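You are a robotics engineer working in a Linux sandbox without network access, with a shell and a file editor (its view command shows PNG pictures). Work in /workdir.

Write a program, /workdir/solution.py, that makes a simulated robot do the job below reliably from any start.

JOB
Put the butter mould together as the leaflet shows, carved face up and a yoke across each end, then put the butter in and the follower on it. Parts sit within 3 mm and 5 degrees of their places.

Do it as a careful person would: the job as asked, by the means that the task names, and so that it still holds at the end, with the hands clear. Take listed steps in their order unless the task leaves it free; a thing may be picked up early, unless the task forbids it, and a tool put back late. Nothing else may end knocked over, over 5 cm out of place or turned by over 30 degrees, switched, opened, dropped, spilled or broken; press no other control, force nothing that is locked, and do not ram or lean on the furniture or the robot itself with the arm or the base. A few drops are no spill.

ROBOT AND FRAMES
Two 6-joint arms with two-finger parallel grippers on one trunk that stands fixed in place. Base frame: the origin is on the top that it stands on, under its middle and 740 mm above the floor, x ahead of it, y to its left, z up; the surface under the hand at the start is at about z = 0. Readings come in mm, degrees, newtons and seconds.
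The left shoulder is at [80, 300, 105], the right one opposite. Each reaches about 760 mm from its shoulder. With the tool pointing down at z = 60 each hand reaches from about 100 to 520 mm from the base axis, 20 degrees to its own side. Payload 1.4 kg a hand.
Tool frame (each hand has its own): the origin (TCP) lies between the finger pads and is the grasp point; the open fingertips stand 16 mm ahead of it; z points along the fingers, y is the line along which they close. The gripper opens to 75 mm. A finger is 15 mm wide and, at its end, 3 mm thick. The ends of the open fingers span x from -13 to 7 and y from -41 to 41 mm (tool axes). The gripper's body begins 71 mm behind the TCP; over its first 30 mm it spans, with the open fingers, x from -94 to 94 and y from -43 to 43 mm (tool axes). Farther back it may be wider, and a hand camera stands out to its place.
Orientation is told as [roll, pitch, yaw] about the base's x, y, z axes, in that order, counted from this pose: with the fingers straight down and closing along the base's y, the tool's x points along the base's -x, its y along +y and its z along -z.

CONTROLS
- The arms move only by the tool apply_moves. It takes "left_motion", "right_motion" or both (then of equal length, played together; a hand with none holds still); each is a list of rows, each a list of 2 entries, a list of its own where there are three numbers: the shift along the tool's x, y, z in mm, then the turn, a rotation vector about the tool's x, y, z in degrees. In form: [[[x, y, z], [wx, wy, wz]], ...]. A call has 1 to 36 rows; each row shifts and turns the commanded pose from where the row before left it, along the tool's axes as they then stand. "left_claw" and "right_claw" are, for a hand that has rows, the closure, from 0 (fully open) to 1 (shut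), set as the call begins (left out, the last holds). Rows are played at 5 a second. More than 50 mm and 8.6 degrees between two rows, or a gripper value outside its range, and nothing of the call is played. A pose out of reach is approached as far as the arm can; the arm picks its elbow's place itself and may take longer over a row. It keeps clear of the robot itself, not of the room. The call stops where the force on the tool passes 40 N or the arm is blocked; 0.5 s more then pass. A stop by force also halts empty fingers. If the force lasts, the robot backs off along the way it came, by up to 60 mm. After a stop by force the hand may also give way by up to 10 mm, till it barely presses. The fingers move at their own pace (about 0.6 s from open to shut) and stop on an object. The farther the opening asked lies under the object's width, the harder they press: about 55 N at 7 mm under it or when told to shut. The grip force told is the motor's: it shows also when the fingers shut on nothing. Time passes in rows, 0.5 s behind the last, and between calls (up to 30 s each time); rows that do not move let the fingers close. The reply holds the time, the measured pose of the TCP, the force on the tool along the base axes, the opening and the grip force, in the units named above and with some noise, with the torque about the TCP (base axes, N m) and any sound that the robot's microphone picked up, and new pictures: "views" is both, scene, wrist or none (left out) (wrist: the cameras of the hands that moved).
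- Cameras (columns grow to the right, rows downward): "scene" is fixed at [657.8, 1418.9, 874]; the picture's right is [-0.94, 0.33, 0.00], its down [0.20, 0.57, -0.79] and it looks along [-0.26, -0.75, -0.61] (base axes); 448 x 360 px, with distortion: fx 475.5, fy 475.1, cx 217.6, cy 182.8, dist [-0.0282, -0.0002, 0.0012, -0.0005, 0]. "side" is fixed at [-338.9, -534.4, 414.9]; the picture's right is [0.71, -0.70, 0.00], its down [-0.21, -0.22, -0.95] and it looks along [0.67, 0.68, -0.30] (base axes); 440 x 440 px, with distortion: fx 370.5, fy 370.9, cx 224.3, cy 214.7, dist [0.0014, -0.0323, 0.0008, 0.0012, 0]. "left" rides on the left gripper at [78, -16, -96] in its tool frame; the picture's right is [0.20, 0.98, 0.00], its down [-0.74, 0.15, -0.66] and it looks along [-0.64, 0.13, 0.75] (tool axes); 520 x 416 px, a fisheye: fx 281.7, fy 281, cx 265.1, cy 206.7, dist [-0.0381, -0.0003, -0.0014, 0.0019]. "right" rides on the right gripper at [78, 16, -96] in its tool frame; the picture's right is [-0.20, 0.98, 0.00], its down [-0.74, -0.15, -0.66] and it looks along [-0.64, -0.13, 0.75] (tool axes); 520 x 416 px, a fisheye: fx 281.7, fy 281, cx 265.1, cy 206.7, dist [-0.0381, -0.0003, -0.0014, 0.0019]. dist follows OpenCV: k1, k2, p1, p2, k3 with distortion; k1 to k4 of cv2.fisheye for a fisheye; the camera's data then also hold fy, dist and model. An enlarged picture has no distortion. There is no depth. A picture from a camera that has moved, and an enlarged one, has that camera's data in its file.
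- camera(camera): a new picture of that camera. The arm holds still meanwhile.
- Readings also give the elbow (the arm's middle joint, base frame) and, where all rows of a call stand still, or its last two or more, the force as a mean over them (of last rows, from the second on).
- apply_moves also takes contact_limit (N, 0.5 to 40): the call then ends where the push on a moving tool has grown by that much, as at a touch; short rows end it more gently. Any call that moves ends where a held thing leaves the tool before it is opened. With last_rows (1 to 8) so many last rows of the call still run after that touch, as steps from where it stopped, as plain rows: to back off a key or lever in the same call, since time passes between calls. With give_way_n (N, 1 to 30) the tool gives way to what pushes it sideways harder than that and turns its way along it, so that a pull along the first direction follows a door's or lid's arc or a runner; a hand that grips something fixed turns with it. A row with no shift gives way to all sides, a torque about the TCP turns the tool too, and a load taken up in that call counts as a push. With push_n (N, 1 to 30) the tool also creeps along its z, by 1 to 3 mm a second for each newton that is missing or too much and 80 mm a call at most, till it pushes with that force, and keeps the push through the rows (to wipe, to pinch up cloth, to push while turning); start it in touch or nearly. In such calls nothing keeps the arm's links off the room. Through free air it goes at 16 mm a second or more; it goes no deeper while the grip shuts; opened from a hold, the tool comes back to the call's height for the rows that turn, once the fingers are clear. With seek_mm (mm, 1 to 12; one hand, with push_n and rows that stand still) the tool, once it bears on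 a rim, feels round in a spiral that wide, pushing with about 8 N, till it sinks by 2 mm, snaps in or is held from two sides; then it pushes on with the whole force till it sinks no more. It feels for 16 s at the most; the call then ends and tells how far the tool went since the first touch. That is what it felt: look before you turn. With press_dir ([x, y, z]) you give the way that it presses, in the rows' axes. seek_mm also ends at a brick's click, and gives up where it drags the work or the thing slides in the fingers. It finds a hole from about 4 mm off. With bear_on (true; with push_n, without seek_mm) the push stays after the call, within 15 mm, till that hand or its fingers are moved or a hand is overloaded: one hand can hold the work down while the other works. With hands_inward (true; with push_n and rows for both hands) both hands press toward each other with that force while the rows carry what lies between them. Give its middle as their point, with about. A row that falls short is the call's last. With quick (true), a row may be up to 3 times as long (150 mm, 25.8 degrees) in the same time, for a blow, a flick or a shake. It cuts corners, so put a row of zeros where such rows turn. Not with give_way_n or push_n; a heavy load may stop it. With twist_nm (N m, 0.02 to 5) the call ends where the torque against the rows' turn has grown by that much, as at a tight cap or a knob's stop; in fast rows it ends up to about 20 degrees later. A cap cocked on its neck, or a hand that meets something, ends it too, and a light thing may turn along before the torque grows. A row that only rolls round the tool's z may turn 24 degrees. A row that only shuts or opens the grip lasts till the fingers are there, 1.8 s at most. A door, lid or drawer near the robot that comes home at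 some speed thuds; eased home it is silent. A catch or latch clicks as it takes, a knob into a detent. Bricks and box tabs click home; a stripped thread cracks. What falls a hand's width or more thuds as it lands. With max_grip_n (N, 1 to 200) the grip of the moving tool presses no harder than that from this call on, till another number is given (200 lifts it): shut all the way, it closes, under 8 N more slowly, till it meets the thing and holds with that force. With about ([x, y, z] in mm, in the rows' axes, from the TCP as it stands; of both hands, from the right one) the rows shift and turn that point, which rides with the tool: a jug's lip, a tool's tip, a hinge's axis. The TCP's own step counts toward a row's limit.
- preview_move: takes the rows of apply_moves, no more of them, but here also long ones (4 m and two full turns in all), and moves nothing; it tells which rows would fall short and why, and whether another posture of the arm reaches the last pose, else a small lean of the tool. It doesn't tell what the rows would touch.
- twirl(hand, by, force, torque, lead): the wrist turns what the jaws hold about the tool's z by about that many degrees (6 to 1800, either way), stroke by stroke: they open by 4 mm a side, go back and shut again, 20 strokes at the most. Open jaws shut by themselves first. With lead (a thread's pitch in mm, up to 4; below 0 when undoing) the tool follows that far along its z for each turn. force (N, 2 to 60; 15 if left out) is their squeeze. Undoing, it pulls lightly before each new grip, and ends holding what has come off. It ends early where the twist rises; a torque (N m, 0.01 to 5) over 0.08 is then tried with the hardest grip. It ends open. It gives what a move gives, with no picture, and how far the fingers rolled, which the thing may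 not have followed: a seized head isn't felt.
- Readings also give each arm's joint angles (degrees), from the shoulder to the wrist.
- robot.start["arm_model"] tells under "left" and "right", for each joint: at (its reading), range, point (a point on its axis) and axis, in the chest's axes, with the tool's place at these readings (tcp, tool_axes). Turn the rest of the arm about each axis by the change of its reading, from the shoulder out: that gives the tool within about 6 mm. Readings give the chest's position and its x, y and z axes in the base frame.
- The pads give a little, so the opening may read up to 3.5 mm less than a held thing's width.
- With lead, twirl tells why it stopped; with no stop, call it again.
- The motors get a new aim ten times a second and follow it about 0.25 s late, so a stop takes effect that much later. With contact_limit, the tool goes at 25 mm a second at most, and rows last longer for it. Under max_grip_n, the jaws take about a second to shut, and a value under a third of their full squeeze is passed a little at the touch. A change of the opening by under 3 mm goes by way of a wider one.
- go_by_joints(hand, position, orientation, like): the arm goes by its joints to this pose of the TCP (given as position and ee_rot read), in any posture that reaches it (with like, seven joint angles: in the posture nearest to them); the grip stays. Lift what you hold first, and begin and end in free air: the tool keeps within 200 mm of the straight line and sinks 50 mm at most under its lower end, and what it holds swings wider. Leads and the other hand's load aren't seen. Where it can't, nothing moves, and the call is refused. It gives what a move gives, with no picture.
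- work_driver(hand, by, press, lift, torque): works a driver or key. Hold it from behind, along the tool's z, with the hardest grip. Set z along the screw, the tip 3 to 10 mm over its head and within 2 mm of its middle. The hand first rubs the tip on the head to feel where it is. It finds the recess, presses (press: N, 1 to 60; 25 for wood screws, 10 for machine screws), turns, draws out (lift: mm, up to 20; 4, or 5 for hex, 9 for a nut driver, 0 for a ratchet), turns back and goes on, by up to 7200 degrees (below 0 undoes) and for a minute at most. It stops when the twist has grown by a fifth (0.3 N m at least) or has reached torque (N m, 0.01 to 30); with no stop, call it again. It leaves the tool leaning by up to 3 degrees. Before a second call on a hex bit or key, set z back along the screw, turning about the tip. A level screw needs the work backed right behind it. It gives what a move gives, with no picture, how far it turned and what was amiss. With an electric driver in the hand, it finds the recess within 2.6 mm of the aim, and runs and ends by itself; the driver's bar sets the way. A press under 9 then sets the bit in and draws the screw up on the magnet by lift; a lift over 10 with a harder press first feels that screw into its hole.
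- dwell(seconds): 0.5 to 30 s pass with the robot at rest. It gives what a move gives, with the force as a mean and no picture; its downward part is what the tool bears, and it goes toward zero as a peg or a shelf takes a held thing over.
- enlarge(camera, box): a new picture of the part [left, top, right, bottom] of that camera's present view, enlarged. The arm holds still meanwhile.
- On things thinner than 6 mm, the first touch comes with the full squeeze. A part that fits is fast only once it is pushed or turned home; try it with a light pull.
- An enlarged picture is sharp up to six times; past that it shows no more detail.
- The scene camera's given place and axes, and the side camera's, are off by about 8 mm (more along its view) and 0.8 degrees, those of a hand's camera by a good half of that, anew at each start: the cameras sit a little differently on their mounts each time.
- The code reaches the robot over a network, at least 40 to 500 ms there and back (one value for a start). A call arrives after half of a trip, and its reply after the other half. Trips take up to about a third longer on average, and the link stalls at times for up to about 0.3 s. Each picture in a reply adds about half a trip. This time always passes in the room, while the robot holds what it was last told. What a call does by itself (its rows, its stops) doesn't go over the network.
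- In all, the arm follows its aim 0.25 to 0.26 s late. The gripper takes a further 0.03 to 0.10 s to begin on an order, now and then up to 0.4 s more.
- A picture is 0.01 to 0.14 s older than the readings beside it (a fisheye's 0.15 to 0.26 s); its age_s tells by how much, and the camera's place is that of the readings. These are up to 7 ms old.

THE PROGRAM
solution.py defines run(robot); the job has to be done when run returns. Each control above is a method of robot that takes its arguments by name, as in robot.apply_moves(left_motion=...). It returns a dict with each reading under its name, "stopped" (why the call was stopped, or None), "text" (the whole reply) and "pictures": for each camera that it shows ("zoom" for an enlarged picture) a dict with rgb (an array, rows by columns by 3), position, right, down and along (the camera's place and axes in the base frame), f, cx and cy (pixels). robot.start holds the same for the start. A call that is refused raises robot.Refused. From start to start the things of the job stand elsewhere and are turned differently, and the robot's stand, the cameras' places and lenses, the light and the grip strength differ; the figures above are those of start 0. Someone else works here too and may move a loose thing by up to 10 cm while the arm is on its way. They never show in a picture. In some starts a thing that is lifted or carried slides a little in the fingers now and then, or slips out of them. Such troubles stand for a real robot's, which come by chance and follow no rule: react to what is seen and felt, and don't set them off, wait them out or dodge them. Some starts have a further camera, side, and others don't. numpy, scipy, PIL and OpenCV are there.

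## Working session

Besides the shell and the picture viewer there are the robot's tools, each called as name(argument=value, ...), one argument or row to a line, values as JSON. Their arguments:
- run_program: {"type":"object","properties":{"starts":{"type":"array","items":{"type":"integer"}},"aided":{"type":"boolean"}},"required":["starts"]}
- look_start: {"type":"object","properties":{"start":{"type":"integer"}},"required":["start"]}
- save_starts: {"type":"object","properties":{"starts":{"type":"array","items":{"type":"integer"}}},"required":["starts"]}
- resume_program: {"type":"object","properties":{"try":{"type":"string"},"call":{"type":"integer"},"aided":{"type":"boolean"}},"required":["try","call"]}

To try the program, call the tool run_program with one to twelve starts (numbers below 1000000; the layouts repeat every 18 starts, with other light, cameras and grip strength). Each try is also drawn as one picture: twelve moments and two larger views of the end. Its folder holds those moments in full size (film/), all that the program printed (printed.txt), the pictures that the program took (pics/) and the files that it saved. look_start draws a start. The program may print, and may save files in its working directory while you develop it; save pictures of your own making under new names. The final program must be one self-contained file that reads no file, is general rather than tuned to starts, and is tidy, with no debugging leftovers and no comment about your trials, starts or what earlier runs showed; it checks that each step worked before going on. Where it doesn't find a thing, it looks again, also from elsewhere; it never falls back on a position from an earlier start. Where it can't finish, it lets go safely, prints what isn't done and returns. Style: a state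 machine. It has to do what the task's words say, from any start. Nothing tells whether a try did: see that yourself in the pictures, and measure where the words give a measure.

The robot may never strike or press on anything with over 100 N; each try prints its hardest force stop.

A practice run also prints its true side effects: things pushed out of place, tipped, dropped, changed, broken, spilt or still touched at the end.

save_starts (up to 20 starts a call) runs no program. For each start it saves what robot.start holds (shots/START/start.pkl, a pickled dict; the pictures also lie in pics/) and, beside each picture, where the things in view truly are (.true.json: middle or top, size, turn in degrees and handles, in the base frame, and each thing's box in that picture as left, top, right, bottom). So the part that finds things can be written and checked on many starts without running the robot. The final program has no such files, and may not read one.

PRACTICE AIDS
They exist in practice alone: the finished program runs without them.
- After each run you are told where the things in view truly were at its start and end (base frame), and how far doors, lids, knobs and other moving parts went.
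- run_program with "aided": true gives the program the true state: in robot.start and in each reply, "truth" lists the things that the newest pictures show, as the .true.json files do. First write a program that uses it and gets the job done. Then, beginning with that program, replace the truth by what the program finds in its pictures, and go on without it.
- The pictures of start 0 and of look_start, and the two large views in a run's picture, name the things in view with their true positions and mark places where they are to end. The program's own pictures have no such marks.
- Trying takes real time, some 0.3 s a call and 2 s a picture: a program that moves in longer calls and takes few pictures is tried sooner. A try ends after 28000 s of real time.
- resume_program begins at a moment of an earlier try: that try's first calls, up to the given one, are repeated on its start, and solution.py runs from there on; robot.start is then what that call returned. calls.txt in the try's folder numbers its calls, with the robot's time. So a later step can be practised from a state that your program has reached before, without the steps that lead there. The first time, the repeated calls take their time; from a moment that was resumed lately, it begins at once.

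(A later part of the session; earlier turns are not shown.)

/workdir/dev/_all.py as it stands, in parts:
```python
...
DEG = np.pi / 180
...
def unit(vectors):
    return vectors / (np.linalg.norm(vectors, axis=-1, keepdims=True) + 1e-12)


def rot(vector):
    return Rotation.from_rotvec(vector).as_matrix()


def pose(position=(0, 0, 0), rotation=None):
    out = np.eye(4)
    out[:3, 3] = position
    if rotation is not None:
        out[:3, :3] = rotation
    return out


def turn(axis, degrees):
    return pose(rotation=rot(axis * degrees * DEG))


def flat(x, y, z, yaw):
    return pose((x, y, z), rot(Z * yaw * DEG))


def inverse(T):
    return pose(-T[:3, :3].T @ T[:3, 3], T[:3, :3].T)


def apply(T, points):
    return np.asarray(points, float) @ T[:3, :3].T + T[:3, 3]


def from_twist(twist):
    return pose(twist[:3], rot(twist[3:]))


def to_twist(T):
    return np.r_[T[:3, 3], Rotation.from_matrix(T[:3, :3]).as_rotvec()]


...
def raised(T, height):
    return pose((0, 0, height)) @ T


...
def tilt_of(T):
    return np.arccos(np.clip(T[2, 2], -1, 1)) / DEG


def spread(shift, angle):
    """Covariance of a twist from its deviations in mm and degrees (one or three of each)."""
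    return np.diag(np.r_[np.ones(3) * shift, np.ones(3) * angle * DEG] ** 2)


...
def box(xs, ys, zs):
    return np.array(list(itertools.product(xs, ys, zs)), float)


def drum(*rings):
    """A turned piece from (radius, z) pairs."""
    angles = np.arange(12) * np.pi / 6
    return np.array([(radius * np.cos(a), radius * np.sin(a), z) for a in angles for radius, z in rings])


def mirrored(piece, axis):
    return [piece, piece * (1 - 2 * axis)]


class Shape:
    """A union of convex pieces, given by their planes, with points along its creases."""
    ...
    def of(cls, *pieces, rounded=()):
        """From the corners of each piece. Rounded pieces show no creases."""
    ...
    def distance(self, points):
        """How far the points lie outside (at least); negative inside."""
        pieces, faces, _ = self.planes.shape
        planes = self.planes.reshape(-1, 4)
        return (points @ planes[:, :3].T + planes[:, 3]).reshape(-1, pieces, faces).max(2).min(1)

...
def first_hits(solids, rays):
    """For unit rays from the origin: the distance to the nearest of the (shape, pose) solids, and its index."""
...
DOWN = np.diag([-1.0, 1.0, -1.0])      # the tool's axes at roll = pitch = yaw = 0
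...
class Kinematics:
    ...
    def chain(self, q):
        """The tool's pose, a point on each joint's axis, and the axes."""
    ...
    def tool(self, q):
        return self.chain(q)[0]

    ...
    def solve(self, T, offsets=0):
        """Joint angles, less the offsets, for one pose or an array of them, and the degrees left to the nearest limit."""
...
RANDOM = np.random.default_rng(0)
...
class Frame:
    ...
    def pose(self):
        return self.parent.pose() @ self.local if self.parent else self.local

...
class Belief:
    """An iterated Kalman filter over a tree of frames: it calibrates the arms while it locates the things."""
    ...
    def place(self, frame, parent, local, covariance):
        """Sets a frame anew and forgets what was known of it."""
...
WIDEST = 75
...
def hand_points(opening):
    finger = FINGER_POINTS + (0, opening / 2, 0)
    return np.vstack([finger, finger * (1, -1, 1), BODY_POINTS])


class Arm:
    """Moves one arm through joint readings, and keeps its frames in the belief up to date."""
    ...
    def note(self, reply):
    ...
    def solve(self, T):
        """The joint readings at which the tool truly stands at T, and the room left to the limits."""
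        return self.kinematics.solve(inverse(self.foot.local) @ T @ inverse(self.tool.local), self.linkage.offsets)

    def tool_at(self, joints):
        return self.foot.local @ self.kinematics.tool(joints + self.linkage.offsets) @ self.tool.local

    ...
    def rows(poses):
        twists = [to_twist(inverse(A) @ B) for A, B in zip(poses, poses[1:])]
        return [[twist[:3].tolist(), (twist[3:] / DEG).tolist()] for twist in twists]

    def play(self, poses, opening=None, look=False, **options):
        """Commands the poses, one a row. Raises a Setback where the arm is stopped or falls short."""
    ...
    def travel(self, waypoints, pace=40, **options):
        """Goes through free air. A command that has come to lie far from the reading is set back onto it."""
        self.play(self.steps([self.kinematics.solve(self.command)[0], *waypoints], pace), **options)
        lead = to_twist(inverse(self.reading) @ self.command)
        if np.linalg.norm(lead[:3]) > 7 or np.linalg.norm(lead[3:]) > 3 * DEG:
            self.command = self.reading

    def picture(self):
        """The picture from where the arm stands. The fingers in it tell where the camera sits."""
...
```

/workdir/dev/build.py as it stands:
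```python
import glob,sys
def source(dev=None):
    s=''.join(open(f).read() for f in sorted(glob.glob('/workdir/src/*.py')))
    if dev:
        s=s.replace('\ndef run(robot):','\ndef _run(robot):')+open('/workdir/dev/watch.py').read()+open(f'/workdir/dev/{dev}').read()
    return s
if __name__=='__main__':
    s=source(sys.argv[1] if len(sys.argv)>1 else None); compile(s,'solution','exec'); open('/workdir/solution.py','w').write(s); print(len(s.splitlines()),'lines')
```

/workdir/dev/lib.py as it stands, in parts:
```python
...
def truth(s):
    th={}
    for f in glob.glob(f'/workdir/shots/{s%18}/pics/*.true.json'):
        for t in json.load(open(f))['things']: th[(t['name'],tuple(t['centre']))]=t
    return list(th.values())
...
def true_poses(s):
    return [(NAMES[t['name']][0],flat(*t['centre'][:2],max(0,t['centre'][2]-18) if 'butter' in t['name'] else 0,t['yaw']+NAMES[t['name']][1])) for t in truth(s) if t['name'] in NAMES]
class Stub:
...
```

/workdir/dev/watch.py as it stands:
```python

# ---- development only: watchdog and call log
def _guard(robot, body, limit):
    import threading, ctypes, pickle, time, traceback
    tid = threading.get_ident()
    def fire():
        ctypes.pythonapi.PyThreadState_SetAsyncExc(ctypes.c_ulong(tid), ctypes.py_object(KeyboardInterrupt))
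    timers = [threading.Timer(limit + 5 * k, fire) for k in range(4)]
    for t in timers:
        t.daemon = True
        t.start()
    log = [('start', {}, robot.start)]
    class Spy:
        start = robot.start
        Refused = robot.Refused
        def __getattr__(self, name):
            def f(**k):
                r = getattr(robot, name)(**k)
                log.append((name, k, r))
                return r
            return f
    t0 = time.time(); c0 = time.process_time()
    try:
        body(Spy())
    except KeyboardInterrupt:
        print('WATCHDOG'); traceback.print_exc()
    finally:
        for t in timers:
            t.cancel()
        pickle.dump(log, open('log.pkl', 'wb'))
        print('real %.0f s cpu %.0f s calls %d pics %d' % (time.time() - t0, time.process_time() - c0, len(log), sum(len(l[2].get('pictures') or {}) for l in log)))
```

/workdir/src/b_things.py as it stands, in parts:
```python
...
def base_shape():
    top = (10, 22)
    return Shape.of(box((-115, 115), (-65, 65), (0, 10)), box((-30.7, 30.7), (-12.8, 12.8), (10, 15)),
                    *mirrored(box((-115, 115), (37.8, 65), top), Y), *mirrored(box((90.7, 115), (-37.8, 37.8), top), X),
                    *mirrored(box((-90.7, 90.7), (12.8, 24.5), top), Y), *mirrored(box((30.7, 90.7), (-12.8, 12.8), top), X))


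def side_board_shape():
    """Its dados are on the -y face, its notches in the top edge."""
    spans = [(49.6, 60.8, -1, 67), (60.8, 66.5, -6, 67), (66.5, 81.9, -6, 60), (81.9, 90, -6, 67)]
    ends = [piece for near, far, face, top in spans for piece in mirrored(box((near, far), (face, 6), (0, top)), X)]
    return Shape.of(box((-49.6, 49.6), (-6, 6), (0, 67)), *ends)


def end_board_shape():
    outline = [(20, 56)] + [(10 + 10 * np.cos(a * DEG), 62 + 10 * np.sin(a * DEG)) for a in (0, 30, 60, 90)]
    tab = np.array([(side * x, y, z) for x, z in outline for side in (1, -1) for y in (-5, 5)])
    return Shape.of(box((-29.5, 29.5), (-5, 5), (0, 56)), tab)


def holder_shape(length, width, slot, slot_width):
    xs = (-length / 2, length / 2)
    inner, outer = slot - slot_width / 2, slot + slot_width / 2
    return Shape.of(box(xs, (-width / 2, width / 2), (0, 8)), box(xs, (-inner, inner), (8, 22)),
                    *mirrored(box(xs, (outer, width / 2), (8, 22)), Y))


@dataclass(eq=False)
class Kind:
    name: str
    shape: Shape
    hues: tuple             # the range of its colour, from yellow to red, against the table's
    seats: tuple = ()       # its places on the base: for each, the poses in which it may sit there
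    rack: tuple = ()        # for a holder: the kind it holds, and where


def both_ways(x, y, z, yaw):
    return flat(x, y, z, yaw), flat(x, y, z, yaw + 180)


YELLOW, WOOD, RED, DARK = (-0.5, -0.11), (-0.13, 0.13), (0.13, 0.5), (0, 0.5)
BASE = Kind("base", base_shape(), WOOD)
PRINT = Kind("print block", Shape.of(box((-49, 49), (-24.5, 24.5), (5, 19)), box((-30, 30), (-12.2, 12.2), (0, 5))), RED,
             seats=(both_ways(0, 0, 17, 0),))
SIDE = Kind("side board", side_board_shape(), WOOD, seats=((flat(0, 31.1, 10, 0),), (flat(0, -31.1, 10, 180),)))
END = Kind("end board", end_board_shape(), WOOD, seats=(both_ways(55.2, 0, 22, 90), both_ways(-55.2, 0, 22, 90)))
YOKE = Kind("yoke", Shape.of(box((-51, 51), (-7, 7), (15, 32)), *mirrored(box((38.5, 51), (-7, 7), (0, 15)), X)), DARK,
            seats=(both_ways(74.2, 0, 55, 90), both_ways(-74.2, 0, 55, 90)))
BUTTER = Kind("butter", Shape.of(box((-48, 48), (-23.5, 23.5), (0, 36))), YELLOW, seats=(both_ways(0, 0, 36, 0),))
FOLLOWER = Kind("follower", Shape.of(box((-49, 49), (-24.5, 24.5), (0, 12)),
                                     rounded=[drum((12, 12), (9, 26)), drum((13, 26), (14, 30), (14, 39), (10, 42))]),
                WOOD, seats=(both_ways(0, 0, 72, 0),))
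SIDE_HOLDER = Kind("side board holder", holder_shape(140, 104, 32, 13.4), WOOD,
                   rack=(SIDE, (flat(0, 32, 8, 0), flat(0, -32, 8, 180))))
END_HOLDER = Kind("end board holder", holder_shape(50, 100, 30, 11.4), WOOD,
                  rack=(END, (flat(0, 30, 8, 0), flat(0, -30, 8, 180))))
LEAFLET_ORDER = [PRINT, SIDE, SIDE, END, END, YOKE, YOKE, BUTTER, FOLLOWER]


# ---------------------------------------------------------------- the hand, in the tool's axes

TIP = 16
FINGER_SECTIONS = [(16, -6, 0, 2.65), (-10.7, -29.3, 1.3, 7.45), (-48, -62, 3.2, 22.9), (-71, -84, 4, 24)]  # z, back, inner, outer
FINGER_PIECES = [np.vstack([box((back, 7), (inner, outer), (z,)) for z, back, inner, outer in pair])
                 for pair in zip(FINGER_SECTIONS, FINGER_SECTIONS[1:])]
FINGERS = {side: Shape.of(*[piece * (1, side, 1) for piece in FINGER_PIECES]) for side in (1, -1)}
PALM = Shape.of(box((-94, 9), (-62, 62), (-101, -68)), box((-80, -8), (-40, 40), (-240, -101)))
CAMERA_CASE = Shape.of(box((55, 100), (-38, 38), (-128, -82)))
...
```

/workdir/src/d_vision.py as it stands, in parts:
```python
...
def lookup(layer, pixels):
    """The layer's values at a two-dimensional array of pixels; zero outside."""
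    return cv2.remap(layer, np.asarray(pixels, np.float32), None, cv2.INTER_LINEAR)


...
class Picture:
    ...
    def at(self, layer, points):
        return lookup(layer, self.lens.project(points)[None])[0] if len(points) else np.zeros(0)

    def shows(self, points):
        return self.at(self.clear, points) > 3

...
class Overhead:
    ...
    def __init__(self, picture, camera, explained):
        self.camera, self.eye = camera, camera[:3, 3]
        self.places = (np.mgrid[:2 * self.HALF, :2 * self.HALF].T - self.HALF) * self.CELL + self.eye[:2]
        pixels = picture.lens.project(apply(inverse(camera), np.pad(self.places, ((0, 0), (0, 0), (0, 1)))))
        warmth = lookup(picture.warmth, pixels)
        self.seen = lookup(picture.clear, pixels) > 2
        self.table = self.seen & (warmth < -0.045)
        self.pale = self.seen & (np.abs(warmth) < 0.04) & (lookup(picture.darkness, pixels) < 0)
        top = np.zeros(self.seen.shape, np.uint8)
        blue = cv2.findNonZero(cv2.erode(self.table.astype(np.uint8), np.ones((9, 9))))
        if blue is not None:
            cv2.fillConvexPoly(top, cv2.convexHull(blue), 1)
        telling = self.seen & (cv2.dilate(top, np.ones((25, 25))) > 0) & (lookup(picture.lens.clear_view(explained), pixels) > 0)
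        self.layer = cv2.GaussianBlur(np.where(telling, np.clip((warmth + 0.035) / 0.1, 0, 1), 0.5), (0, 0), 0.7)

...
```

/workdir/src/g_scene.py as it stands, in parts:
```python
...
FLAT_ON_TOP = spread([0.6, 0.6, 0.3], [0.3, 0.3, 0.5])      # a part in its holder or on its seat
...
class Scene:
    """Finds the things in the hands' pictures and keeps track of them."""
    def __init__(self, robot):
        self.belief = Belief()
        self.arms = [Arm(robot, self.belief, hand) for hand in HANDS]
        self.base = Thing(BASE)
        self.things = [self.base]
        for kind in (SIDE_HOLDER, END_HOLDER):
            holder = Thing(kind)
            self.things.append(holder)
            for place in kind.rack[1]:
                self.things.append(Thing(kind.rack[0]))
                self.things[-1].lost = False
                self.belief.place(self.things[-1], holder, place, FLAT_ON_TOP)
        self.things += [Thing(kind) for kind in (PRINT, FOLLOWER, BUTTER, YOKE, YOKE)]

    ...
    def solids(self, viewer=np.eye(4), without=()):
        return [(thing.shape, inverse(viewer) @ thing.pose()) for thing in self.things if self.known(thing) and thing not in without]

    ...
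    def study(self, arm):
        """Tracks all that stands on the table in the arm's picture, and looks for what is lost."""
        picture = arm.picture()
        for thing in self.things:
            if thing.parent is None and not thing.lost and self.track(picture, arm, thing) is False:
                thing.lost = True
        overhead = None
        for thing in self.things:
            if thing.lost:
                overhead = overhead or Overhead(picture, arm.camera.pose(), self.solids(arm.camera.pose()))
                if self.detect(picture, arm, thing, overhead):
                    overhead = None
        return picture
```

```bash
cd /workdir; cat > dev/exp3.py <<'E'

def body(robot):
    B=Belief(); a=Arm(robot,B,'right'); K=a.kinematics; np.set_printoptions(precision=2,suppress=True,linewidth=170)
    def lead(): 
        e=a.command@inverse(a.reading); return np.r_[a.command[:3,3]-a.reading[:3,3],to_twist(e)[3:]/DEG]
    T0=pose((340,-420,90),rot(Z*20*DEG)@DOWN)
    a.travel([K.solve(T0)[0]],opening=0)
    print('dwell'); 
    for k in range(6): print(lead()); a.note(robot.dwell(seconds=0.5+0.5*k))
    D=np.array([.25,.35,.35,.45,.5,.55])
    def dith(q,amps,hold): return [K.tool(q+D*A*(-1)**k) for k,A in enumerate(amps) for _ in range(hold)]+[K.tool(q)]*2
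    def circ(T,r0,r1,n,per):
        return [pose(np.linspace(r0,r1,n)[k]*np.array([np.cos(2*np.pi*k/per),np.sin(2*np.pi*k/per),0]))@T for k in range(n)]+[T]*2
    prot={'plain':lambda T,q:[T],'plain+5':lambda T,q:[T]*6,'d1':lambda T,q:dith(q,np.linspace(3,.5,14),1),'d2':lambda T,q:dith(q,np.linspace(2.2,.5,12),2),'circ':lambda T,q:circ(T,3.5,0.5,24,4)}
    for name,f in prot.items():
        L=[]
        for k in range(9):
            T=pose(RANDOM.uniform(-3,3,3))@T0@from_twist(np.r_[0,0,0,RANDOM.uniform(-1,1,3)*DEG]); a.play(f(T,K.solve(T)[0])); L.append(lead())
        print(name,'mean',np.mean(L,0),'sd',np.std(L,0))
    for pace in (1,3):
        L=[]
        for k in range(6):
            T=pose(RANDOM.uniform(-3,3,3))@T0@from_twist(np.r_[0,0,0,RANDOM.uniform(-1,1,3)*DEG]); a.play([raised(T,24)]*2+[raised(T,h) for h in np.arange(21,-.1,-pace)]); L.append(lead())
        print('descent',pace,'mean',np.mean(L,0),'sd',np.std(L,0))
    print('steps down')
    for k in range(1,9): a.play([raised(T,-2*k)]); print(lead())
    print('press')
    a.play([raised(T0,-h) for h in (30,40,50,55,60,63)])
    for k in range(22):
        T=raised(T0,-64-1.5*k); r=robot.apply_moves(right_motion=a.rows([a.command,T,T,T])); a.command=T; a.note(r)
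        print('z %.1f'%a.reading[2,3],lead(),r['right_contact_force'],r['stopped'])
        if r['stopped'] or r['right_contact_force'][2]>22 or lead()[2]<-16: break
    a.play([raised(a.command,10),raised(a.command,30),T0])
def run(robot):
    _guard(robot,body,300)
E
python3 dev/build.py exp3.py; timeout 100 python3 dev/mock1.py 0 2>&1 | tail -3
```

```text
905 lines
    assert np.linalg.norm(a)<50 and np.linalg.norm(b)<8.6,(a,b)
           ^^^^^^^^^^^^^^^^^^^^^^^^^^^^^^^^^^^^^^^^^^^^^^
AssertionError: ([0.0, 0.0, -65.49999999999999], [0.0, 0.0, 0.0])
```

```bash
cd /workdir; sed -i 's/a.play(\[raised(a.command,10),raised(a.command,30),T0\])/a.travel([K.solve(T0)[0]])/' dev/exp3.py; python3 dev/build.py exp3.py; timeout 100 python3 dev/mock1.py 0 2>&1 | tail -2
```

```text
905 lines
real 0 s cpu 0 s calls 97 pics 4
sim time 265
```

run_program(
  starts=[0,3],
)

```text
start 0: the program ran to its end; ended at 277 s after 96 calls; force stops 0; side effects: none; picture: runs/008_start0/film.png
truly, at the start (base frame, mm): mould base middle [360.0, 342.0, 11.0], turned 41.0 degrees; carved print block middle [60.0, 544.0, 10.0], turned -54.0 degrees; side board middle [429.0, 602.0, 42.0], turned -77.0 degrees; end board middle [195.0, 97.0, 44.0], turned -78.0 degrees; dark yoke middle [472.0, 84.0, 16.0], turned 28.0 degrees; side board middle [367.0, 588.0, 42.0], turned 103.0 degrees; end board middle [182.0, 156.0, 44.0], turned -78.0 degrees; dark yoke middle [371.0, 162.0, 16.0], turned 62.0 degrees; block of cold butter middle [154.0, -6.0, 18.0], turned -11.0 degrees; follower with a knob middle [350.0, 807.0, 21.0], turned 77.0 degrees; leaflet middle [670.0, 227.0, 133.0], turned -84.0 degrees; end board holder middle [189.0, 126.0, 11.0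], turned -78.0 degrees; side board holder middle [398.0, 595.0, 11.0], turned -77.0 degrees; marble slab middle [315.0, 5.0, 5.0], turned -90.0 degrees; dairy salt jar middle [745.0, -285.0, 55.0], turned -82.0 degrees; chives jar middle [733.0, -185.0, 55.0], turned -102.0 degrees
truly, at the end (base frame, mm): mould base middle [360.0, 342.0, 11.0], turned 41.0 degrees; carved print block middle [60.0, 544.0, 10.0], turned -54.0 degrees; side board middle [429.0, 602.0, 42.0], turned -77.0 degrees; end board middle [195.0, 97.0, 44.0], turned -78.0 degrees; dark yoke middle [472.0, 84.0, 16.0], turned 28.0 degrees; side board middle [367.0, 588.0, 42.0], turned 103.0 degrees; end board middle [182.0, 156.0, 44.0], turned -78.0 degrees; dark yoke middle [371.0, 162.0, 16.0], turned 62.0 degrees; block of cold butter middle [154.0, -6.0, 18.0], turned -11.0 degrees; follower with a knob middle [350.0, 807.0, 21.0], turned 77.0 degrees; leaflet middle [670.0, 227.0, 133.0], turned -84.0 degrees; end board holder middle [189.0, 126.0, 11.0], turned -78.0 degrees; side board holder middle [398.0, 595.0, 11.0], turned -77.0 degrees; marble slab middle [315.0, 5.0, 5.0], turned -90.0 degrees; dairy salt jar middle [745.0, -285.0, 55.0], turned -82.0 degrees
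4  0.5 ]
[ 3.1  -0.1   0.3  -0.3  -0.64  0.5 ]
[ 3.1  -0.1   0.2  -0.21 -0.61  0.5 ]
plain mean [ 0.8   0.48  0.54 -0.03 -0.12  0.21] sd [1.4  1.27 0.64 0.52 0.43 0.27]
plain+5 mean [ 0.25  0.81  0.3   0.06 -0.16 -0.05] sd [0.89 1.03 0.58 0.29 0.28 0.33]
d1 mean [ 0.91  0.3   0.57  0.03 -0.22  0.08] sd [0.68 0.55 0.47 0.06 0.15 0.13]
d2 mean [ 0.02 -0.3   0.39 -0.01 -0.1   0.1 ] sd [0.46 0.47 0.46 0.06 0.08 0.09]
circ mean [ 0.58  0.06  0.89 -0.08 -0.13  0.02] sd [1.05 0.7  0.39 0.24 0.26 0.19]
descent 1 mean [ 2.11  0.05 -1.28 -0.31 -0.22  0.09] sd [0.6  0.91 0.37 0.3  0.21 0.29]
descent 3 mean [ 3.    1.   -1.24 -0.1  -0.36  0.21] sd [0.72 1.16 0.44 0.31 0.23 0.28]
steps down
[ 2.94  2.04 -2.17 -0.2  -0.36 -0.13]
[ 2.84  1.74 -2.07 -0.2  -0.37 -0.23]
[ 2.54  1.74 -1.57 -0.14 -0.24 -0.23]
[ 2.54  1.74 -1.27 -0.2  -0.37 -0.23]
[ 3.04  2.24 -1.67 -0.11 -0.33 -0.13]
[ 2.64  1.94 -1.27 -0.11 -0.33 -0.23]
[ 2.44  2.04 -1.57 -0.14 -0.24 -0.23]
[ 2.14  2.34 -1.57 -0.2  -0.36 -0.13]
press
z 27.3 [ 1.9   0.8  -1.3  -0.44  0.05 -0.  ] [-0.3, 0.0, 0.4] None
z 25.8 [ 1.2   0.2  -1.3  -0.48  0.14 -0.1 ] [-0.8, -0.6, 0.5] None
z 24.1 [ 1.6   0.3  -1.1  -0.48  0.14 -0.1 ] [-0.5, 0.9, 1.0] None
z 22.4 [ 1.3   0.4  -0.9  -0.48  0.14 -0.1 ] [-0.8, 0.4, 1.1] None
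z 21.6 [ 2.    0.4  -1.6  -0.54  0.02 -0.  ] [0.1, -0.6, 0.2] None
z 20.2 [ 2.1   0.8  -1.7  -0.44  0.05 -0.  ] [0.1, 0.2, 0.9] None
z 18.4 [ 1.5   0.8  -1.4  -0.44  0.05 -0.  ] [0.0, -0.4, 0.3] None
z 16.3 [ 2.    0.2  -0.8  -0.44  0.05 -0.1 ] [-0.7, 0.2, 0.6] None
z 14.5 [ 1.8   0.2  -0.5  -0.44  0.05 -0.  ] [-0.5, -0.6, 0.8] None
z 13.4 [ 2.5   0.3  -0.9  -0.54  0.02 -0.  ] [0.3, 0.5, 0.6] None
z 12.2 [ 2.1   0.9  -1.2  -0.44  0.05 -0.  ] [0.2, 0.7, 1.3] None
z 10.2 [ 1.5   1.1  -0.7  -0.44  0.05 -0.  ] [-0.1, 0.3, 0.8] None
z 8.6 [ 2.3   0.9  -0.6  -0.44  0.05 -0.  ] [-0.7, 0.9, 0.9] None
z 7.3 [ 1.5   1.2  -0.8  -0.44  0.05 -0.  ] [-0.3, 0.1, 0.9] None
z 6.1 [ 2.6   0.9  -1.1  -0.44  0.05 -0.  ] [0.0, 0.0, 0.8] None
z 4.2 [ 2.5   1.   -0.7  -0.44  0.05 -0.  ] [-0.7, -0.4, 1.1] None
z 3.4 [ 2.3   1.2  -1.4  -0.44  0.05  0.1 ] [-0.4, 0.0, 0.1] None
z 2.0 [ 1.8   1.3  -1.5  -0.44  0.05  0.1 ] [0.8, -0.2, 0.3] None
z -0.2 [ 1.4   0.5  -0.8  -0.44  0.05 -0.1 ] [-0.7, -0.1, -0.1] None
z -0.9 [ 1.1   1.1  -1.6  -0.44  0.05 -0.  ] [-0.5, 0.8, 0.3] None
z -2.9 [ 1.5   1.1  -1.1  -0.44  0.05 -0.  ] [0.7, 0.2, 0.9] None
z -4.4 [ 2.3   1.1  -1.1  -0.44  0.05 -0.  ] [0.4, -0.1, 0.5] None
real 204 s cpu 1 s calls 97 pics 4

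start 3: the program ran to its end; ended at 300 s after 96 calls; force stops 0; side effects: none; picture: runs/008_start3/film.png
truly, at the start (base frame, mm): mould base middle [181.0, 517.0, 11.0], turned 71.0 degrees; carved print block middle [418.0, 327.0, 10.0], turned -31.0 degrees; side board middle [412.0, 567.0, 42.0], turned -70.0 degrees; end board middle [378.0, 181.0, 44.0], turned -72.0 degrees; dark yoke middle [180.0, 221.0, 16.0], turned 165.0 degrees; side board middle [352.0, 545.0, 42.0], turned 110.0 degrees; end board middle [359.0, 238.0, 44.0], turned -72.0 degrees; dark yoke middle [403.0, 400.0, 16.0], turned 93.0 degrees; block of cold butter middle [393.0, -49.0, 23.0], turned 91.0 degrees; follower with a knob middle [450.0, 753.0, 21.0], turned -42.0 degrees; side board holder middle [382.0, 556.0, 11.0], turned -70.0 degrees; marble slab middle [414.0, 34.0, 5.0], turned -86.0 degrees; dairy salt jar middle [745.0, -285.0, 55.0], turned -82.0 degrees; chives jar middle [733.0, -185.0, 55.0], turned -102.0 degrees; end board holder middle [369.0, 209.0, 11.0], turned -72.0 degrees
truly, at the end (base frame, mm): mould base middle [181.0, 517.0, 11.0], turned 71.0 degrees; carved print block middle [418.0, 327.0, 10.0], turned -31.0 degrees; side board middle [412.0, 567.0, 42.0], turned -70.0 degrees; end board middle [378.0, 181.0, 44.0], turned -72.0 degrees; dark yoke middle [180.0, 221.0, 16.0], turned 165.0 degrees; side board middle [352.0, 545.0, 42.0], turned 110.0 degrees; end board middle [359.0, 238.0, 44.0], turned -72.0 degrees; dark yoke middle [403.0, 400.0, 16.0], turned 93.0 degrees; block of cold butter middle [393.0, -49.0, 23.0], turned 91.0 degrees; follower with a knob middle [450.0, 753.0, 21.0], turned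 -42.0 degrees; side board holder middle [382.0, 556.0, 11.0], turned -70.0 degrees; end board holder middle [369.0, 209.0, 11.0], turned -72.0 degrees; dairy salt jar middle [745.0, -285.0, 55.0], turned -82.0 degrees
]
[ 0.   -1.    0.4  -0.21 -0.61  0.2 ]
[ 0.   -1.    0.3  -0.11 -0.57  0.2 ]
plain mean [ 0.07 -0.13  0.55  0.05 -0.21  0.17] sd [1.24 1.04 1.   0.47 0.5  0.34]
plain+5 mean [ 0.2   0.49  0.2  -0.   -0.01 -0.25] sd [0.77 0.84 0.86 0.29 0.29 0.38]
d1 mean [-0.43 -0.13 -0.23  0.08 -0.05 -0.01] sd [0.51 0.34 0.64 0.05 0.13 0.08]
d2 mean [-0.11 -0.59 -0.07  0.09 -0.03  0.11] sd [0.59 0.34 0.61 0.04 0.08 0.11]
circ mean [ 0.62 -0.46  0.49  0.02 -0.05  0.12] sd [0.86 0.93 0.42 0.2  0.2  0.22]
descent 1 mean [ 2.08 -0.27 -1.31 -0.08 -0.23  0.06] sd [0.32 0.83 0.63 0.28 0.09 0.33]
descent 3 mean [ 2.59  0.32 -1.76  0.07 -0.2   0.06] sd [0.48 0.65 0.47 0.28 0.1  0.23]
steps down
[ 1.24  1.04 -1.87 -0.08 -0.11 -0.23]
[ 1.74  0.84 -1.17 -0.08 -0.11 -0.23]
[ 2.14  1.34 -1.67 -0.08 -0.11 -0.13]
[ 1.94  1.54 -1.97 -0.08 -0.11 -0.03]
[ 1.84  1.34 -1.97 -0.08 -0.11 -0.13]
[ 1.44  1.64 -2.37 -0.11 -0.02 -0.13]
[ 2.44  1.44 -1.67 -0.08 -0.11 -0.03]
[ 1.84  1.14 -1.87 -0.08 -0.11 -0.13]
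press
z 27.7 [ 2.2  -0.4  -1.7  -0.47 -0.17  0.1 ] [-0.6, -0.5, 0.1] None
z 25.5 [ 1.8   0.   -1.   -0.47 -0.17  0.1 ] [-0.4, -0.1, 0.4] None
z 23.6 [ 1.2  -0.4  -0.6  -0.47 -0.17 -0.  ] [-0.1, -0.2, 0.6] None
z 22.9 [ 1.1  -0.4  -1.4  -0.47 -0.17  0.1 ] [-0.3, -0.2, 0.5] None
z 21.2 [ 1.    0.1  -1.2  -0.47 -0.17  0.1 ] [-0.2, -0.4, 1.2] None
z 19.7 [ 0.5  -0.4  -1.2  -0.47 -0.17 -0.  ] [-0.9, -0.1, 2.1] None
z 18.0 [ 0.6   0.   -1.   -0.47 -0.17  0.1 ] [-0.4, 0.3, 1.0] None
z 16.1 [ 1.3  -0.5  -0.6  -0.47 -0.17 -0.  ] [-0.3, -0.3, 0.8] None
z 14.8 [ 0.9  -0.6  -0.8  -0.47 -0.17 -0.  ] [-0.5, -0.4, 1.3] None
z 14.0 [ 0.7  -0.2  -1.5  -0.47 -0.17 -0.  ] [-0.1, 0.4, 1.1] None
z 11.2 [ 1.8  -0.7  -0.2  -0.53 -0.3   0.  ] [-0.6, 0.2, -0.2] None
z 9.5 [ 1.6  -0.4   0.   -0.53 -0.3   0.  ] [-1.6, 0.1, 1.1] None
z 9.0 [ 1.6  -0.3  -1.   -0.47 -0.17  0.1 ] [0.1, 1.2, 0.9] None
z 7.7 [ 1.4   0.5  -1.2  -0.38 -0.14  0.2 ] [-0.5, -0.8, 1.1] None
z 6.1 [ 1.9   0.1  -1.1  -0.47 -0.17  0.2 ] [0.2, 1.0, 0.9] None
z 4.0 [ 1.2  -0.2  -0.5  -0.47 -0.17  0.1 ] [-0.8, 0.5, 0.0] None
z 2.4 [ 2.1  -0.3  -0.4  -0.47 -0.17  0.1 ] [-0.2, -0.2, -0.1] None
z 1.5 [ 1.9  -0.5  -1.   -0.47 -0.17 -0.  ] [-0.8, 0.2, 1.5] None
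z -0.4 [ 1.6  -0.1  -0.6  -0.47 -0.17  0.1 ] [0.5, 0.3, 1.3] None
z -2.2 [ 2.9  -0.1  -0.3  -0.44 -0.26  0.1 ] [0.3, -0.3, 1.3] None
z -2.9 [ 2.4   0.1  -1.1  -0.47 -0.17  0.2 ] [1.5, 0.0, 0.2] None
z -4.8 [ 2.7   0.2  -0.7  -0.47 -0.17  0.2 ] [0.2, -0.7, 0.7] None
real 217 s cpu 1 s calls 97 pics 4
```

```bash
cd /workdir; python3 - <<'E'
p='src/b_things.py'; s=open(p).read()
a=s.index("@dataclass(eq=False)"); b=s.index("LEAFLET_ORDER")
s=s[:a]+'''@dataclass
class Entry:
    """How a part goes into its seat: one end, the toe, first, and then the heel."""

    sink: float             # from where it can first touch the mould down to its seat
    toe: float              # how far the toe lies from the middle
    tilt: float
    back: float             # how far the toe keeps back from its wall on the way in
    drop: float = 0         # how far above its seat it has to be let go


@dataclass(eq=False)
class Kind:
    name: str
    shape: Shape
    hues: tuple             # the range of its colour, from yellow to red, against the table's
    rack: tuple = ()        # for a holder: the kind it holds, and where
    seats: tuple = ()       # its places on the base: for each, the poses in which it may sit there
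    entry: Entry = None
    holds: tuple = ()       # (x, z) of the places where the pads may take it
    width: float = 0        # between the pads
    headings: tuple = (0, 180)      # of the hand that takes it
    squeeze: float = 200


def both_ways(x, y, z, yaw):
    return flat(x, y, z, yaw), flat(x, y, z, yaw + 180)


YELLOW, WOOD, RED, DARK = (-0.5, -0.11), (-0.13, 0.13), (0.13, 0.5), (0, 0.5)
BASE = Kind("base", base_shape(), WOOD)
PRINT = Kind("print block", Shape.of(box((-49, 49), (-24.5, 24.5), (5, 19)), box((-30, 30), (-12.2, 12.2), (0, 5))), RED,
             seats=(both_ways(0, 0, 17, 0),), entry=Entry(5, 30, 4, 2.5), holds=((0, 15), (20, 15), (-20, 15)), width=49)
SIDE = Kind("side board", side_board_shape(), WOOD, seats=((flat(0, 31.1, 10, 0),), (flat(0, -31.1, 10, 180),)),
            entry=Entry(12, 90, 2.5, 3), holds=tuple((x, 52) for x in (0, 20, -20, 36, -36)), width=12)
END = Kind("end board", end_board_shape(), WOOD, seats=(both_ways(55.2, 0, 22, 90), both_ways(-55.2, 0, 22, 90)),
           entry=Entry(55, 29.5, 6, 2), holds=((0, 54), (0, 60), (0, 65)), width=10)
YOKE = Kind("yoke", Shape.of(box((-51, 51), (-7, 7), (15, 32)), *mirrored(box((38.5, 51), (-7, 7), (0, 15)), X)), DARK,
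            seats=(both_ways(74.2, 0, 55, 90), both_ways(-74.2, 0, 55, 90)), entry=Entry(22, 38.5, 4, -2.5),
            holds=((0, 29), (24, 31), (-24, 31), (44, 31), (-44, 31)), width=14)
BUTTER = Kind("butter", Shape.of(box((-48, 48), (-23.5, 23.5), (0, 36))), YELLOW, seats=(both_ways(0, 0, 36, 0),),
              entry=Entry(58, 48, 2, 1, drop=18), holds=((0, 32),), width=47, squeeze=14)
FOLLOWER = Kind("follower", Shape.of(box((-49, 49), (-24.5, 24.5), (0, 12)),
                                     rounded=[drum((12, 12), (9, 26)), drum((13, 26), (14, 30), (14, 39), (10, 42))]),
                WOOD, seats=(both_ways(0, 0, 72, 0),), entry=Entry(22, 49, 3, 2), holds=((0, 32),), width=28,
                headings=tuple(range(0, 360, 15)))
SIDE_HOLDER = Kind("side board holder", holder_shape(140, 104, 32, 13.4), WOOD,
                   rack=(SIDE, (flat(0, 32, 8, 0), flat(0, -32, 8, 180))))
END_HOLDER = Kind("end board holder", holder_shape(50, 100, 30, 11.4), WOOD,
                  rack=(END, (flat(0, 30, 8, 0), flat(0, -30, 8, 180))))
'''+s[b:]
s=s.replace("TIP = 16\n","TIP, PAD = 16, 9        # how far the fingertips and the middle of the pads stand ahead of the TCP\n")
open(p,'w').write(s)
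E
cat > src/h_plan.py <<'E'


# ---------------------------------------------------------------- planning

CRUISE = 108        # hand and load travel above this height, over all that stands on the table
HOVER = 9           # how far a part waits above the mould before it goes in
MAST = np.array([20.0, 0.0])


def gap_to(solids, points):
    gap = 50.0
    for shape, T in solids:
        local = (points - T[:3, 3]) @ T[:3, :3]
        local = local[np.all((local > shape.low - gap) & (local < shape.high + gap), axis=1)]
        if len(local):
            gap = min(gap, shape.distance(local).min())
    return gap


def open_for(kind):
    return min(kind.width + 26, WIDEST)


@dataclass
class Plan:
    arm: Arm
    part: Thing
    grip: np.ndarray        # the tool in the part's axes
    seat: int               # None where the part is only set down on the table
    goal: np.ndarray        # the part on the base, or on the table
    cost: float


class Planner:
    """Finds grips, viewpoints and ways that keep clear of the things, the leaflet and the robot's stand."""

    def __init__(self, scene):
        self.scene = scene
        self.failures = []      # (arm, grip) pairs that have not worked

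    def stand_gap(self, arm, joints, load):
        """The room between the arm with its load, given in the tool's axes, and what does not move."""
        points, links = apply(arm.tool_at(joints), load), arm.kinematics.chain(joints)[1]
        limbs = np.linspace(links[1:4], links[2:5], 6).reshape(-1, 3)
        gaps = [np.linalg.norm(points[:, :2] - MAST, axis=1).min() - 42, np.linalg.norm(limbs[:, :2] - MAST, axis=1).min() - 75,
                self.scene.backdrop.gap(points) - 8]
        for other in self.scene.arms:
            foot = np.minimum(points, other.kinematics.foot + (np.inf, np.inf, 30))[:, 2:] * Z + other.kinematics.foot * (1, 1, 0)
            gaps.append(np.linalg.norm(points - foot, axis=1).min() - 72)
        return min(gaps)

    def gap(self, arm, T, opening, solids):
        """The room around the hand at this pose."""
        hand = hand_points(opening)
        points = apply(T, hand)
        return min(gap_to(solids, points), points[:, 2].min(), self.stand_gap(arm, arm.solve(T)[0], hand))

    @staticmethod
    def aloft(arm, joints, load, height=CRUISE + 6):
        """The posture above this one from which the arm can travel: straight up or, out of reach, by the shoulder."""
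        for _ in range(40):
            T = arm.tool_at(joints)
            missing = height - apply(T, load)[:, 2].min()
            if missing < 0.5:
                break
            higher, room = arm.solve(raised(T, min(missing, 10)))
            joints = higher if room > 5 else joints - (0, 1.5, 0, 0, 0, 0)
        return joints

    def way(self, arm, goal, load):
        """Joint waypoints from where the arm stands up, across and down to the goal; None if there is no clear way."""
        ends = np.array([self.aloft(arm, joints, load) for joints in (arm.joints, goal)])
        least = min(10, *(self.stand_gap(arm, joints, load) - 2 for joints in ends))

        def clear(joints):
            T = arm.tool_at(joints)
            return (apply(T, load)[:, 2].min() > CRUISE - 4 and arm.solve(T)[1] > 1
                    and self.stand_gap(arm, joints, load) > least)

        hubs = ends * (1, 0, 0, 0, 0, 1) + (0, -8, 78, 72, 90, 0)
        detours = [ends[:0], *[(ends.mean(0) + share * (hubs - ends).mean(0))[None] for share in (0.3, 0.6, 1)],
                   (ends + hubs) / 2, hubs]
        for detour in detours:
            path = [ends[0], *detour, ends[1]]
            if all(clear(joints) for a, b in zip(path, path[1:])
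                   for joints in np.linspace(a, b, 3 + int(np.abs(b - a).max() / 8))[1:]):
                return [*path, goal]
        return None

    @staticmethod
    def grips(kind):
        """Tool poses in the part's axes, leaning about the line along which the fingers close, and their costs."""
        choices = list(itertools.product(kind.holds, kind.headings, range(-56, 57, 7)))
        poses = [flat(x, 0, z, heading) @ turn(Y, lean) @ pose(rotation=DOWN) @ pose((0, 0, -PAD)) for (x, z), heading, lean in choices]
        return np.array(poses), np.array([(lean / 22) ** 2 + (x / 26) ** 2 + abs(np.sin(heading * DEG)) / 2
                                          for (x, _), heading, lean in choices])

    @staticmethod
    def strain(arm, tools, heights):
        """A cost of standing at these poses and heights above them; infinite beyond the arm's reach."""
        room = np.min([arm.solve(raised(tools, height))[1] for height in heights], axis=0)
        return np.where(room > 2, (np.maximum(14 - room, 0) / 5) ** 2, np.inf)

    def seats_for(self, kind):
        taken = [thing.seat for thing in self.scene.things if thing.kind is kind]
        return [(seat, goal) for seat, goals in enumerate(kind.seats) if seat not in taken for goal in goals]

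    def best(self, part, start, goals, arms):
        """The cheapest plan that takes the part from the start pose to one of the (seat, goal) pairs."""
        kind, base = part.kind, self.scene.base.pose()
        grips, costs = self.grips(kind)
        others, options = self.scene.solids(without=[part]), []
        for arm in arms:
            taking = costs + self.strain(arm, start @ grips, (0, 36))
            for failed_arm, failed in self.failures:
                taking = taking + 3 * (failed_arm is arm) * (np.abs(grips - failed)[:, :3, :3].max((1, 2)) < 0.2)
            for seat, goal in goals:
                end = goal if seat is None else raised(base @ goal, kind.entry.drop)
                total = taking + self.strain(arm, end @ grips, (0, 20 if seat is None else kind.entry.sink - kind.entry.drop + HOVER))
                options += [(total[i], end, Plan(arm, part, grips[i], seat, goal, 0)) for i in np.flatnonzero(total < np.inf)]
        best = None
        for cost, end, plan in sorted(options, key=lambda option: option[0])[:150]:
            if best and cost > best.cost:
                break
            taking = min(self.gap(plan.arm, start @ plan.grip, opening, [*others, (part.shape, start)])
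                         for opening in (open_for(kind), kind.width + 14))
            placing = self.gap(plan.arm, end @ plan.grip, kind.width, others) if taking > 3 else 0
            plan.cost = cost + max(7 - taking, 0) / 2 + max(5 - placing, 0) / 2
            if placing > 0.8 and (best is None or plan.cost < best.cost):
                best = plan
        return best
E
cat >> src/d_vision.py <<'E'


class Backdrop:
    """How near the leaflet, or anything else that is pale, stands behind the work."""

    XS, YS = np.arange(490, 660, 10), np.arange(-800, 1000, 15)

    def __init__(self):
        self.cells = box(self.XS, self.YS, (0,))
        self.votes = np.full(len(self.cells), -1e-9)
        self.limit = np.full(len(self.YS), self.XS[0])

    def learn(self, picture, camera, explained):
        points = apply(inverse(camera), self.cells)
        weight = picture.shows(points) * (300 / np.linalg.norm(points, axis=1)) ** 4
        warmth, hidden = picture.at(picture.warmth, points), first_hits(explained, unit(points))[1] >= 0
        pale = (np.abs(warmth) < 0.04) & (picture.at(picture.darkness, points) < 0)
        self.votes += weight * np.where(hidden, 0.01, (warmth < -0.045) - 1.0 * pale + 0.01)
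        blocked = self.votes.reshape(len(self.XS), -1) < 0
        blocked = np.vstack([blocked[:-1] & blocked[1:], np.ones(len(self.YS), bool)])
        self.limit = -maximum_filter1d(5 - self.XS[blocked.argmax(0)], 5)

    def gap(self, points):
        """The leaflet leans back, so there is more room higher up."""
        return (np.interp(points[:, 1], self.YS, self.limit) + 0.3 * points[:, 2] - points[:, 0]).min()
E
python3 - <<'E'
p='/workdir/src/g_scene.py'; s=open(p).read()
s=s.replace("        self.belief = Belief()\n","        self.belief, self.backdrop = Belief(), Backdrop()\n")
s=s.replace("""                    overhead = None
        return picture""","""                    overhead = None
        self.backdrop.learn(picture, arm.camera.pose(), self.solids(arm.camera.pose()))
        return picture""")
open(p,'w').write(s)
p='/workdir/src/d_vision.py'; s=open(p).read()
s=s.replace("        self.pale = self.seen & (np.abs(warmth) < 0.04) & (lookup(picture.darkness, pixels) < 0)\n","")
open(p,'w').write(s)
E
cat >> dev/lib.py <<'E'
def true_scene(s):
    S=Scene(Stub(pickle.load(open(f'/workdir/shots/{s%18}/start.pkl','rb')))); left=true_poses(s)
    for t in S.things:
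        if t.parent is None:
            k=next(i for i,(kk,G) in enumerate(left) if kk is t.kind); S.belief.place(t,None,left.pop(k)[1],spread(.5,.3)); t.lost=False
    S.backdrop.limit=np.full(len(Backdrop.YS),645.)
    for t in truth(s):
        if t['name']=='leaflet':
            T=flat(*t['centre'][:2],0,t['yaw']); P=apply(T,[(u,-t['size'][1]/2,0) for u in(-t['size'][0]/2,t['size'][0]/2)]); P=P[np.argsort(P[:,1])]
            m=(Backdrop.YS>P[0,1]-30)&(Backdrop.YS<P[1,1]+30); S.backdrop.limit[m]=np.interp(Backdrop.YS[m],P[:,1],P[:,0])-8
    return S
E
cat > dev/feas.py <<'E'
from lib import *
for s in range(18):
    S=true_scene(s); P=Planner(S); out=[]; t0=time.time()
    for kind in LEAFLET_ORDER:
        plans=[P.best(t,t.pose(),P.seats_for(kind),S.arms) for t in S.things if t.kind is kind and t.seat is None]
        plans=[p for p in plans if p]
        if plans:
            p=min(plans,key=lambda p:p.cost); part,seat,goal=p.part,p.seat,p.goal
            pad=apply(p.grip,[0,0,PAD]); out.append('%s:%s%+d/%d(%.0f)'%(kind.name[:2],p.arm.hand[0],round(pad[0]),round(180-tilt_of(p.grip)),p.cost))
        else:
            part=next(t for t in S.things if t.kind is kind and t.seat is None); seat,goal=P.seats_for(kind)[0]; out.append(kind.name[:2].upper()+':----')
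        S.belief.place(part,S.base,goal,FLAT_ON_TOP); part.seat=seat
    print('%2d'%s,' '.join('%-14s'%o for o in out),'%.1fs'%(time.time()-t0))
E
timeout 500 python3 dev/feas.py
```

```text
 0 pr:l+0/0(1)    si:l+0/14(0)   si:l+0/28(2)   en:l+0/14(0)   en:l+0/14(1)   yo:l+0/0(2)    yo:l+0/14(2)   bu:l+0/7(7)    fo:l+0/42(4)   1.2s
 1 pr:l+0/0(1)    si:l+0/7(0)    si:l+20/21(6)  en:l+0/14(1)   en:l+0/35(5)   yo:l+44/21(5)  yo:r-44/35(6)  BU:----        fo:l+0/14(1)   1.4s
 2 PR:----        si:l+0/0(0)    si:l+0/7(0)    en:r+0/14(0)   en:r+0/28(2)   yo:l+0/7(2)    yo:r+0/14(2)   BU:----        fo:l+0/14(0)   1.5s
 3 pr:l+0/0(1)    si:l+0/0(0)    si:l+0/7(1)    en:l+0/7(2)    en:l+0/7(2)    yo:l+0/7(2)    yo:l+0/7(2)    BU:----        fo:l+0/42(4)   2.1s
 4 pr:l-20/21(7)  si:l+0/14(0)   si:l+0/14(1)   en:l+0/7(0)    en:l+0/0(3)    yo:l+0/7(2)    yo:l-24/7(3)   bu:l+0/7(3)    fo:l+0/14(1)   1.6s
 5 pr:r-20/14(3)  si:r-20/21(2)  si:r+20/35(3)  en:r+0/7(0)    EN:----        yo:r+0/14(2)   yo:r+0/14(3)   bu:r+0/7(2)    fo:r+0/14(0)   1.6s
 6 pr:l+0/0(1)    si:l+0/7(0)    si:l+0/14(0)   en:l+0/7(0)    en:l+0/14(1)   yo:l+0/7(2)    yo:l+44/21(5)  bu:l+0/7(2)    fo:l+0/7(0)    1.9s
 7 pr:l+0/0(1)    si:l+0/0(0)    si:l+36/7(7)   en:l+0/7(2)    en:r+0/35(3)   yo:l+0/7(2)    yo:l+44/14(5)  BU:----        fo:l+0/28(4)   2.8s
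 8 pr:l+0/0(1)    si:l+0/7(0)    si:l+0/7(0)    en:r+0/14(0)   en:r+0/14(2)   yo:l+44/14(4)  YO:----        bu:r+0/7(5)    fo:l+0/21(1)   2.5s
 9 pr:r+0/0(1)    si:l+0/14(0)   si:l+0/14(1)   en:r+0/7(1)    EN:----        yo:r+0/7(2)    yo:r+0/14(2)   bu:r+0/7(3)    fo:l+0/28(2)   2.6s
10 pr:l+0/0(1)    si:l+0/0(0)    si:l+0/7(0)    en:l+0/7(0)    en:l+0/21(1)   yo:r+0/14(4)   yo:l+44/14(4)  BU:----        fo:l+0/7(0)    1.8s
11 pr:r+0/0(1)    si:l+0/0(0)    si:l+0/0(0)    en:r+0/0(3)    EN:----        yo:r+0/7(2)    yo:r-24/21(4)  bu:r+0/7(3)    fo:l+0/14(0)   3.2s
12 pr:l+0/0(1)    si:l+0/7(0)    si:l+0/14(0)   en:r+0/21(1)   en:r+0/42(4)   yo:r+0/14(3)   yo:r+44/35(8)  BU:----        fo:l+0/14(1)   1.3s
13 pr:l+0/0(1)    si:l+0/7(0)    si:l+0/14(0)   en:l+0/7(0)    en:l+0/14(1)   yo:r+0/14(3)   yo:l-44/14(4)  BU:----        fo:l+0/7(0)    1.4s
14 pr:l+0/7(1)    si:l+0/0(0)    si:l+0/7(0)    en:r+0/14(1)   en:r+0/35(3)   yo:r+0/7(2)    yo:r-44/21(6)  BU:----        fo:l+0/14(1)   1.8s
15 pr:l+0/14(3)   si:l+0/7(0)    si:l+0/14(1)   en:r+0/14(0)   en:r+0/14(5)   yo:r+0/7(2)    yo:l+0/14(2)   BU:----        fo:r+0/14(1)   1.4s
16 pr:l+0/0(1)    si:l+0/0(0)    si:l+0/7(0)    en:l+0/14(0)   en:r+0/21(1)   yo:l+0/7(2)    yo:r+0/14(4)   BU:----        fo:l+0/14(0)   1.5s
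17 pr:l+0/0(1)    si:l+0/0(0)    si:l+0/7(0)    en:l+0/7(0)    en:l+0/14(1)   yo:l+0/7(2)    yo:l+44/49(9)  bu:l+0/7(2)    fo:l+0/7(0)    1.3s
```

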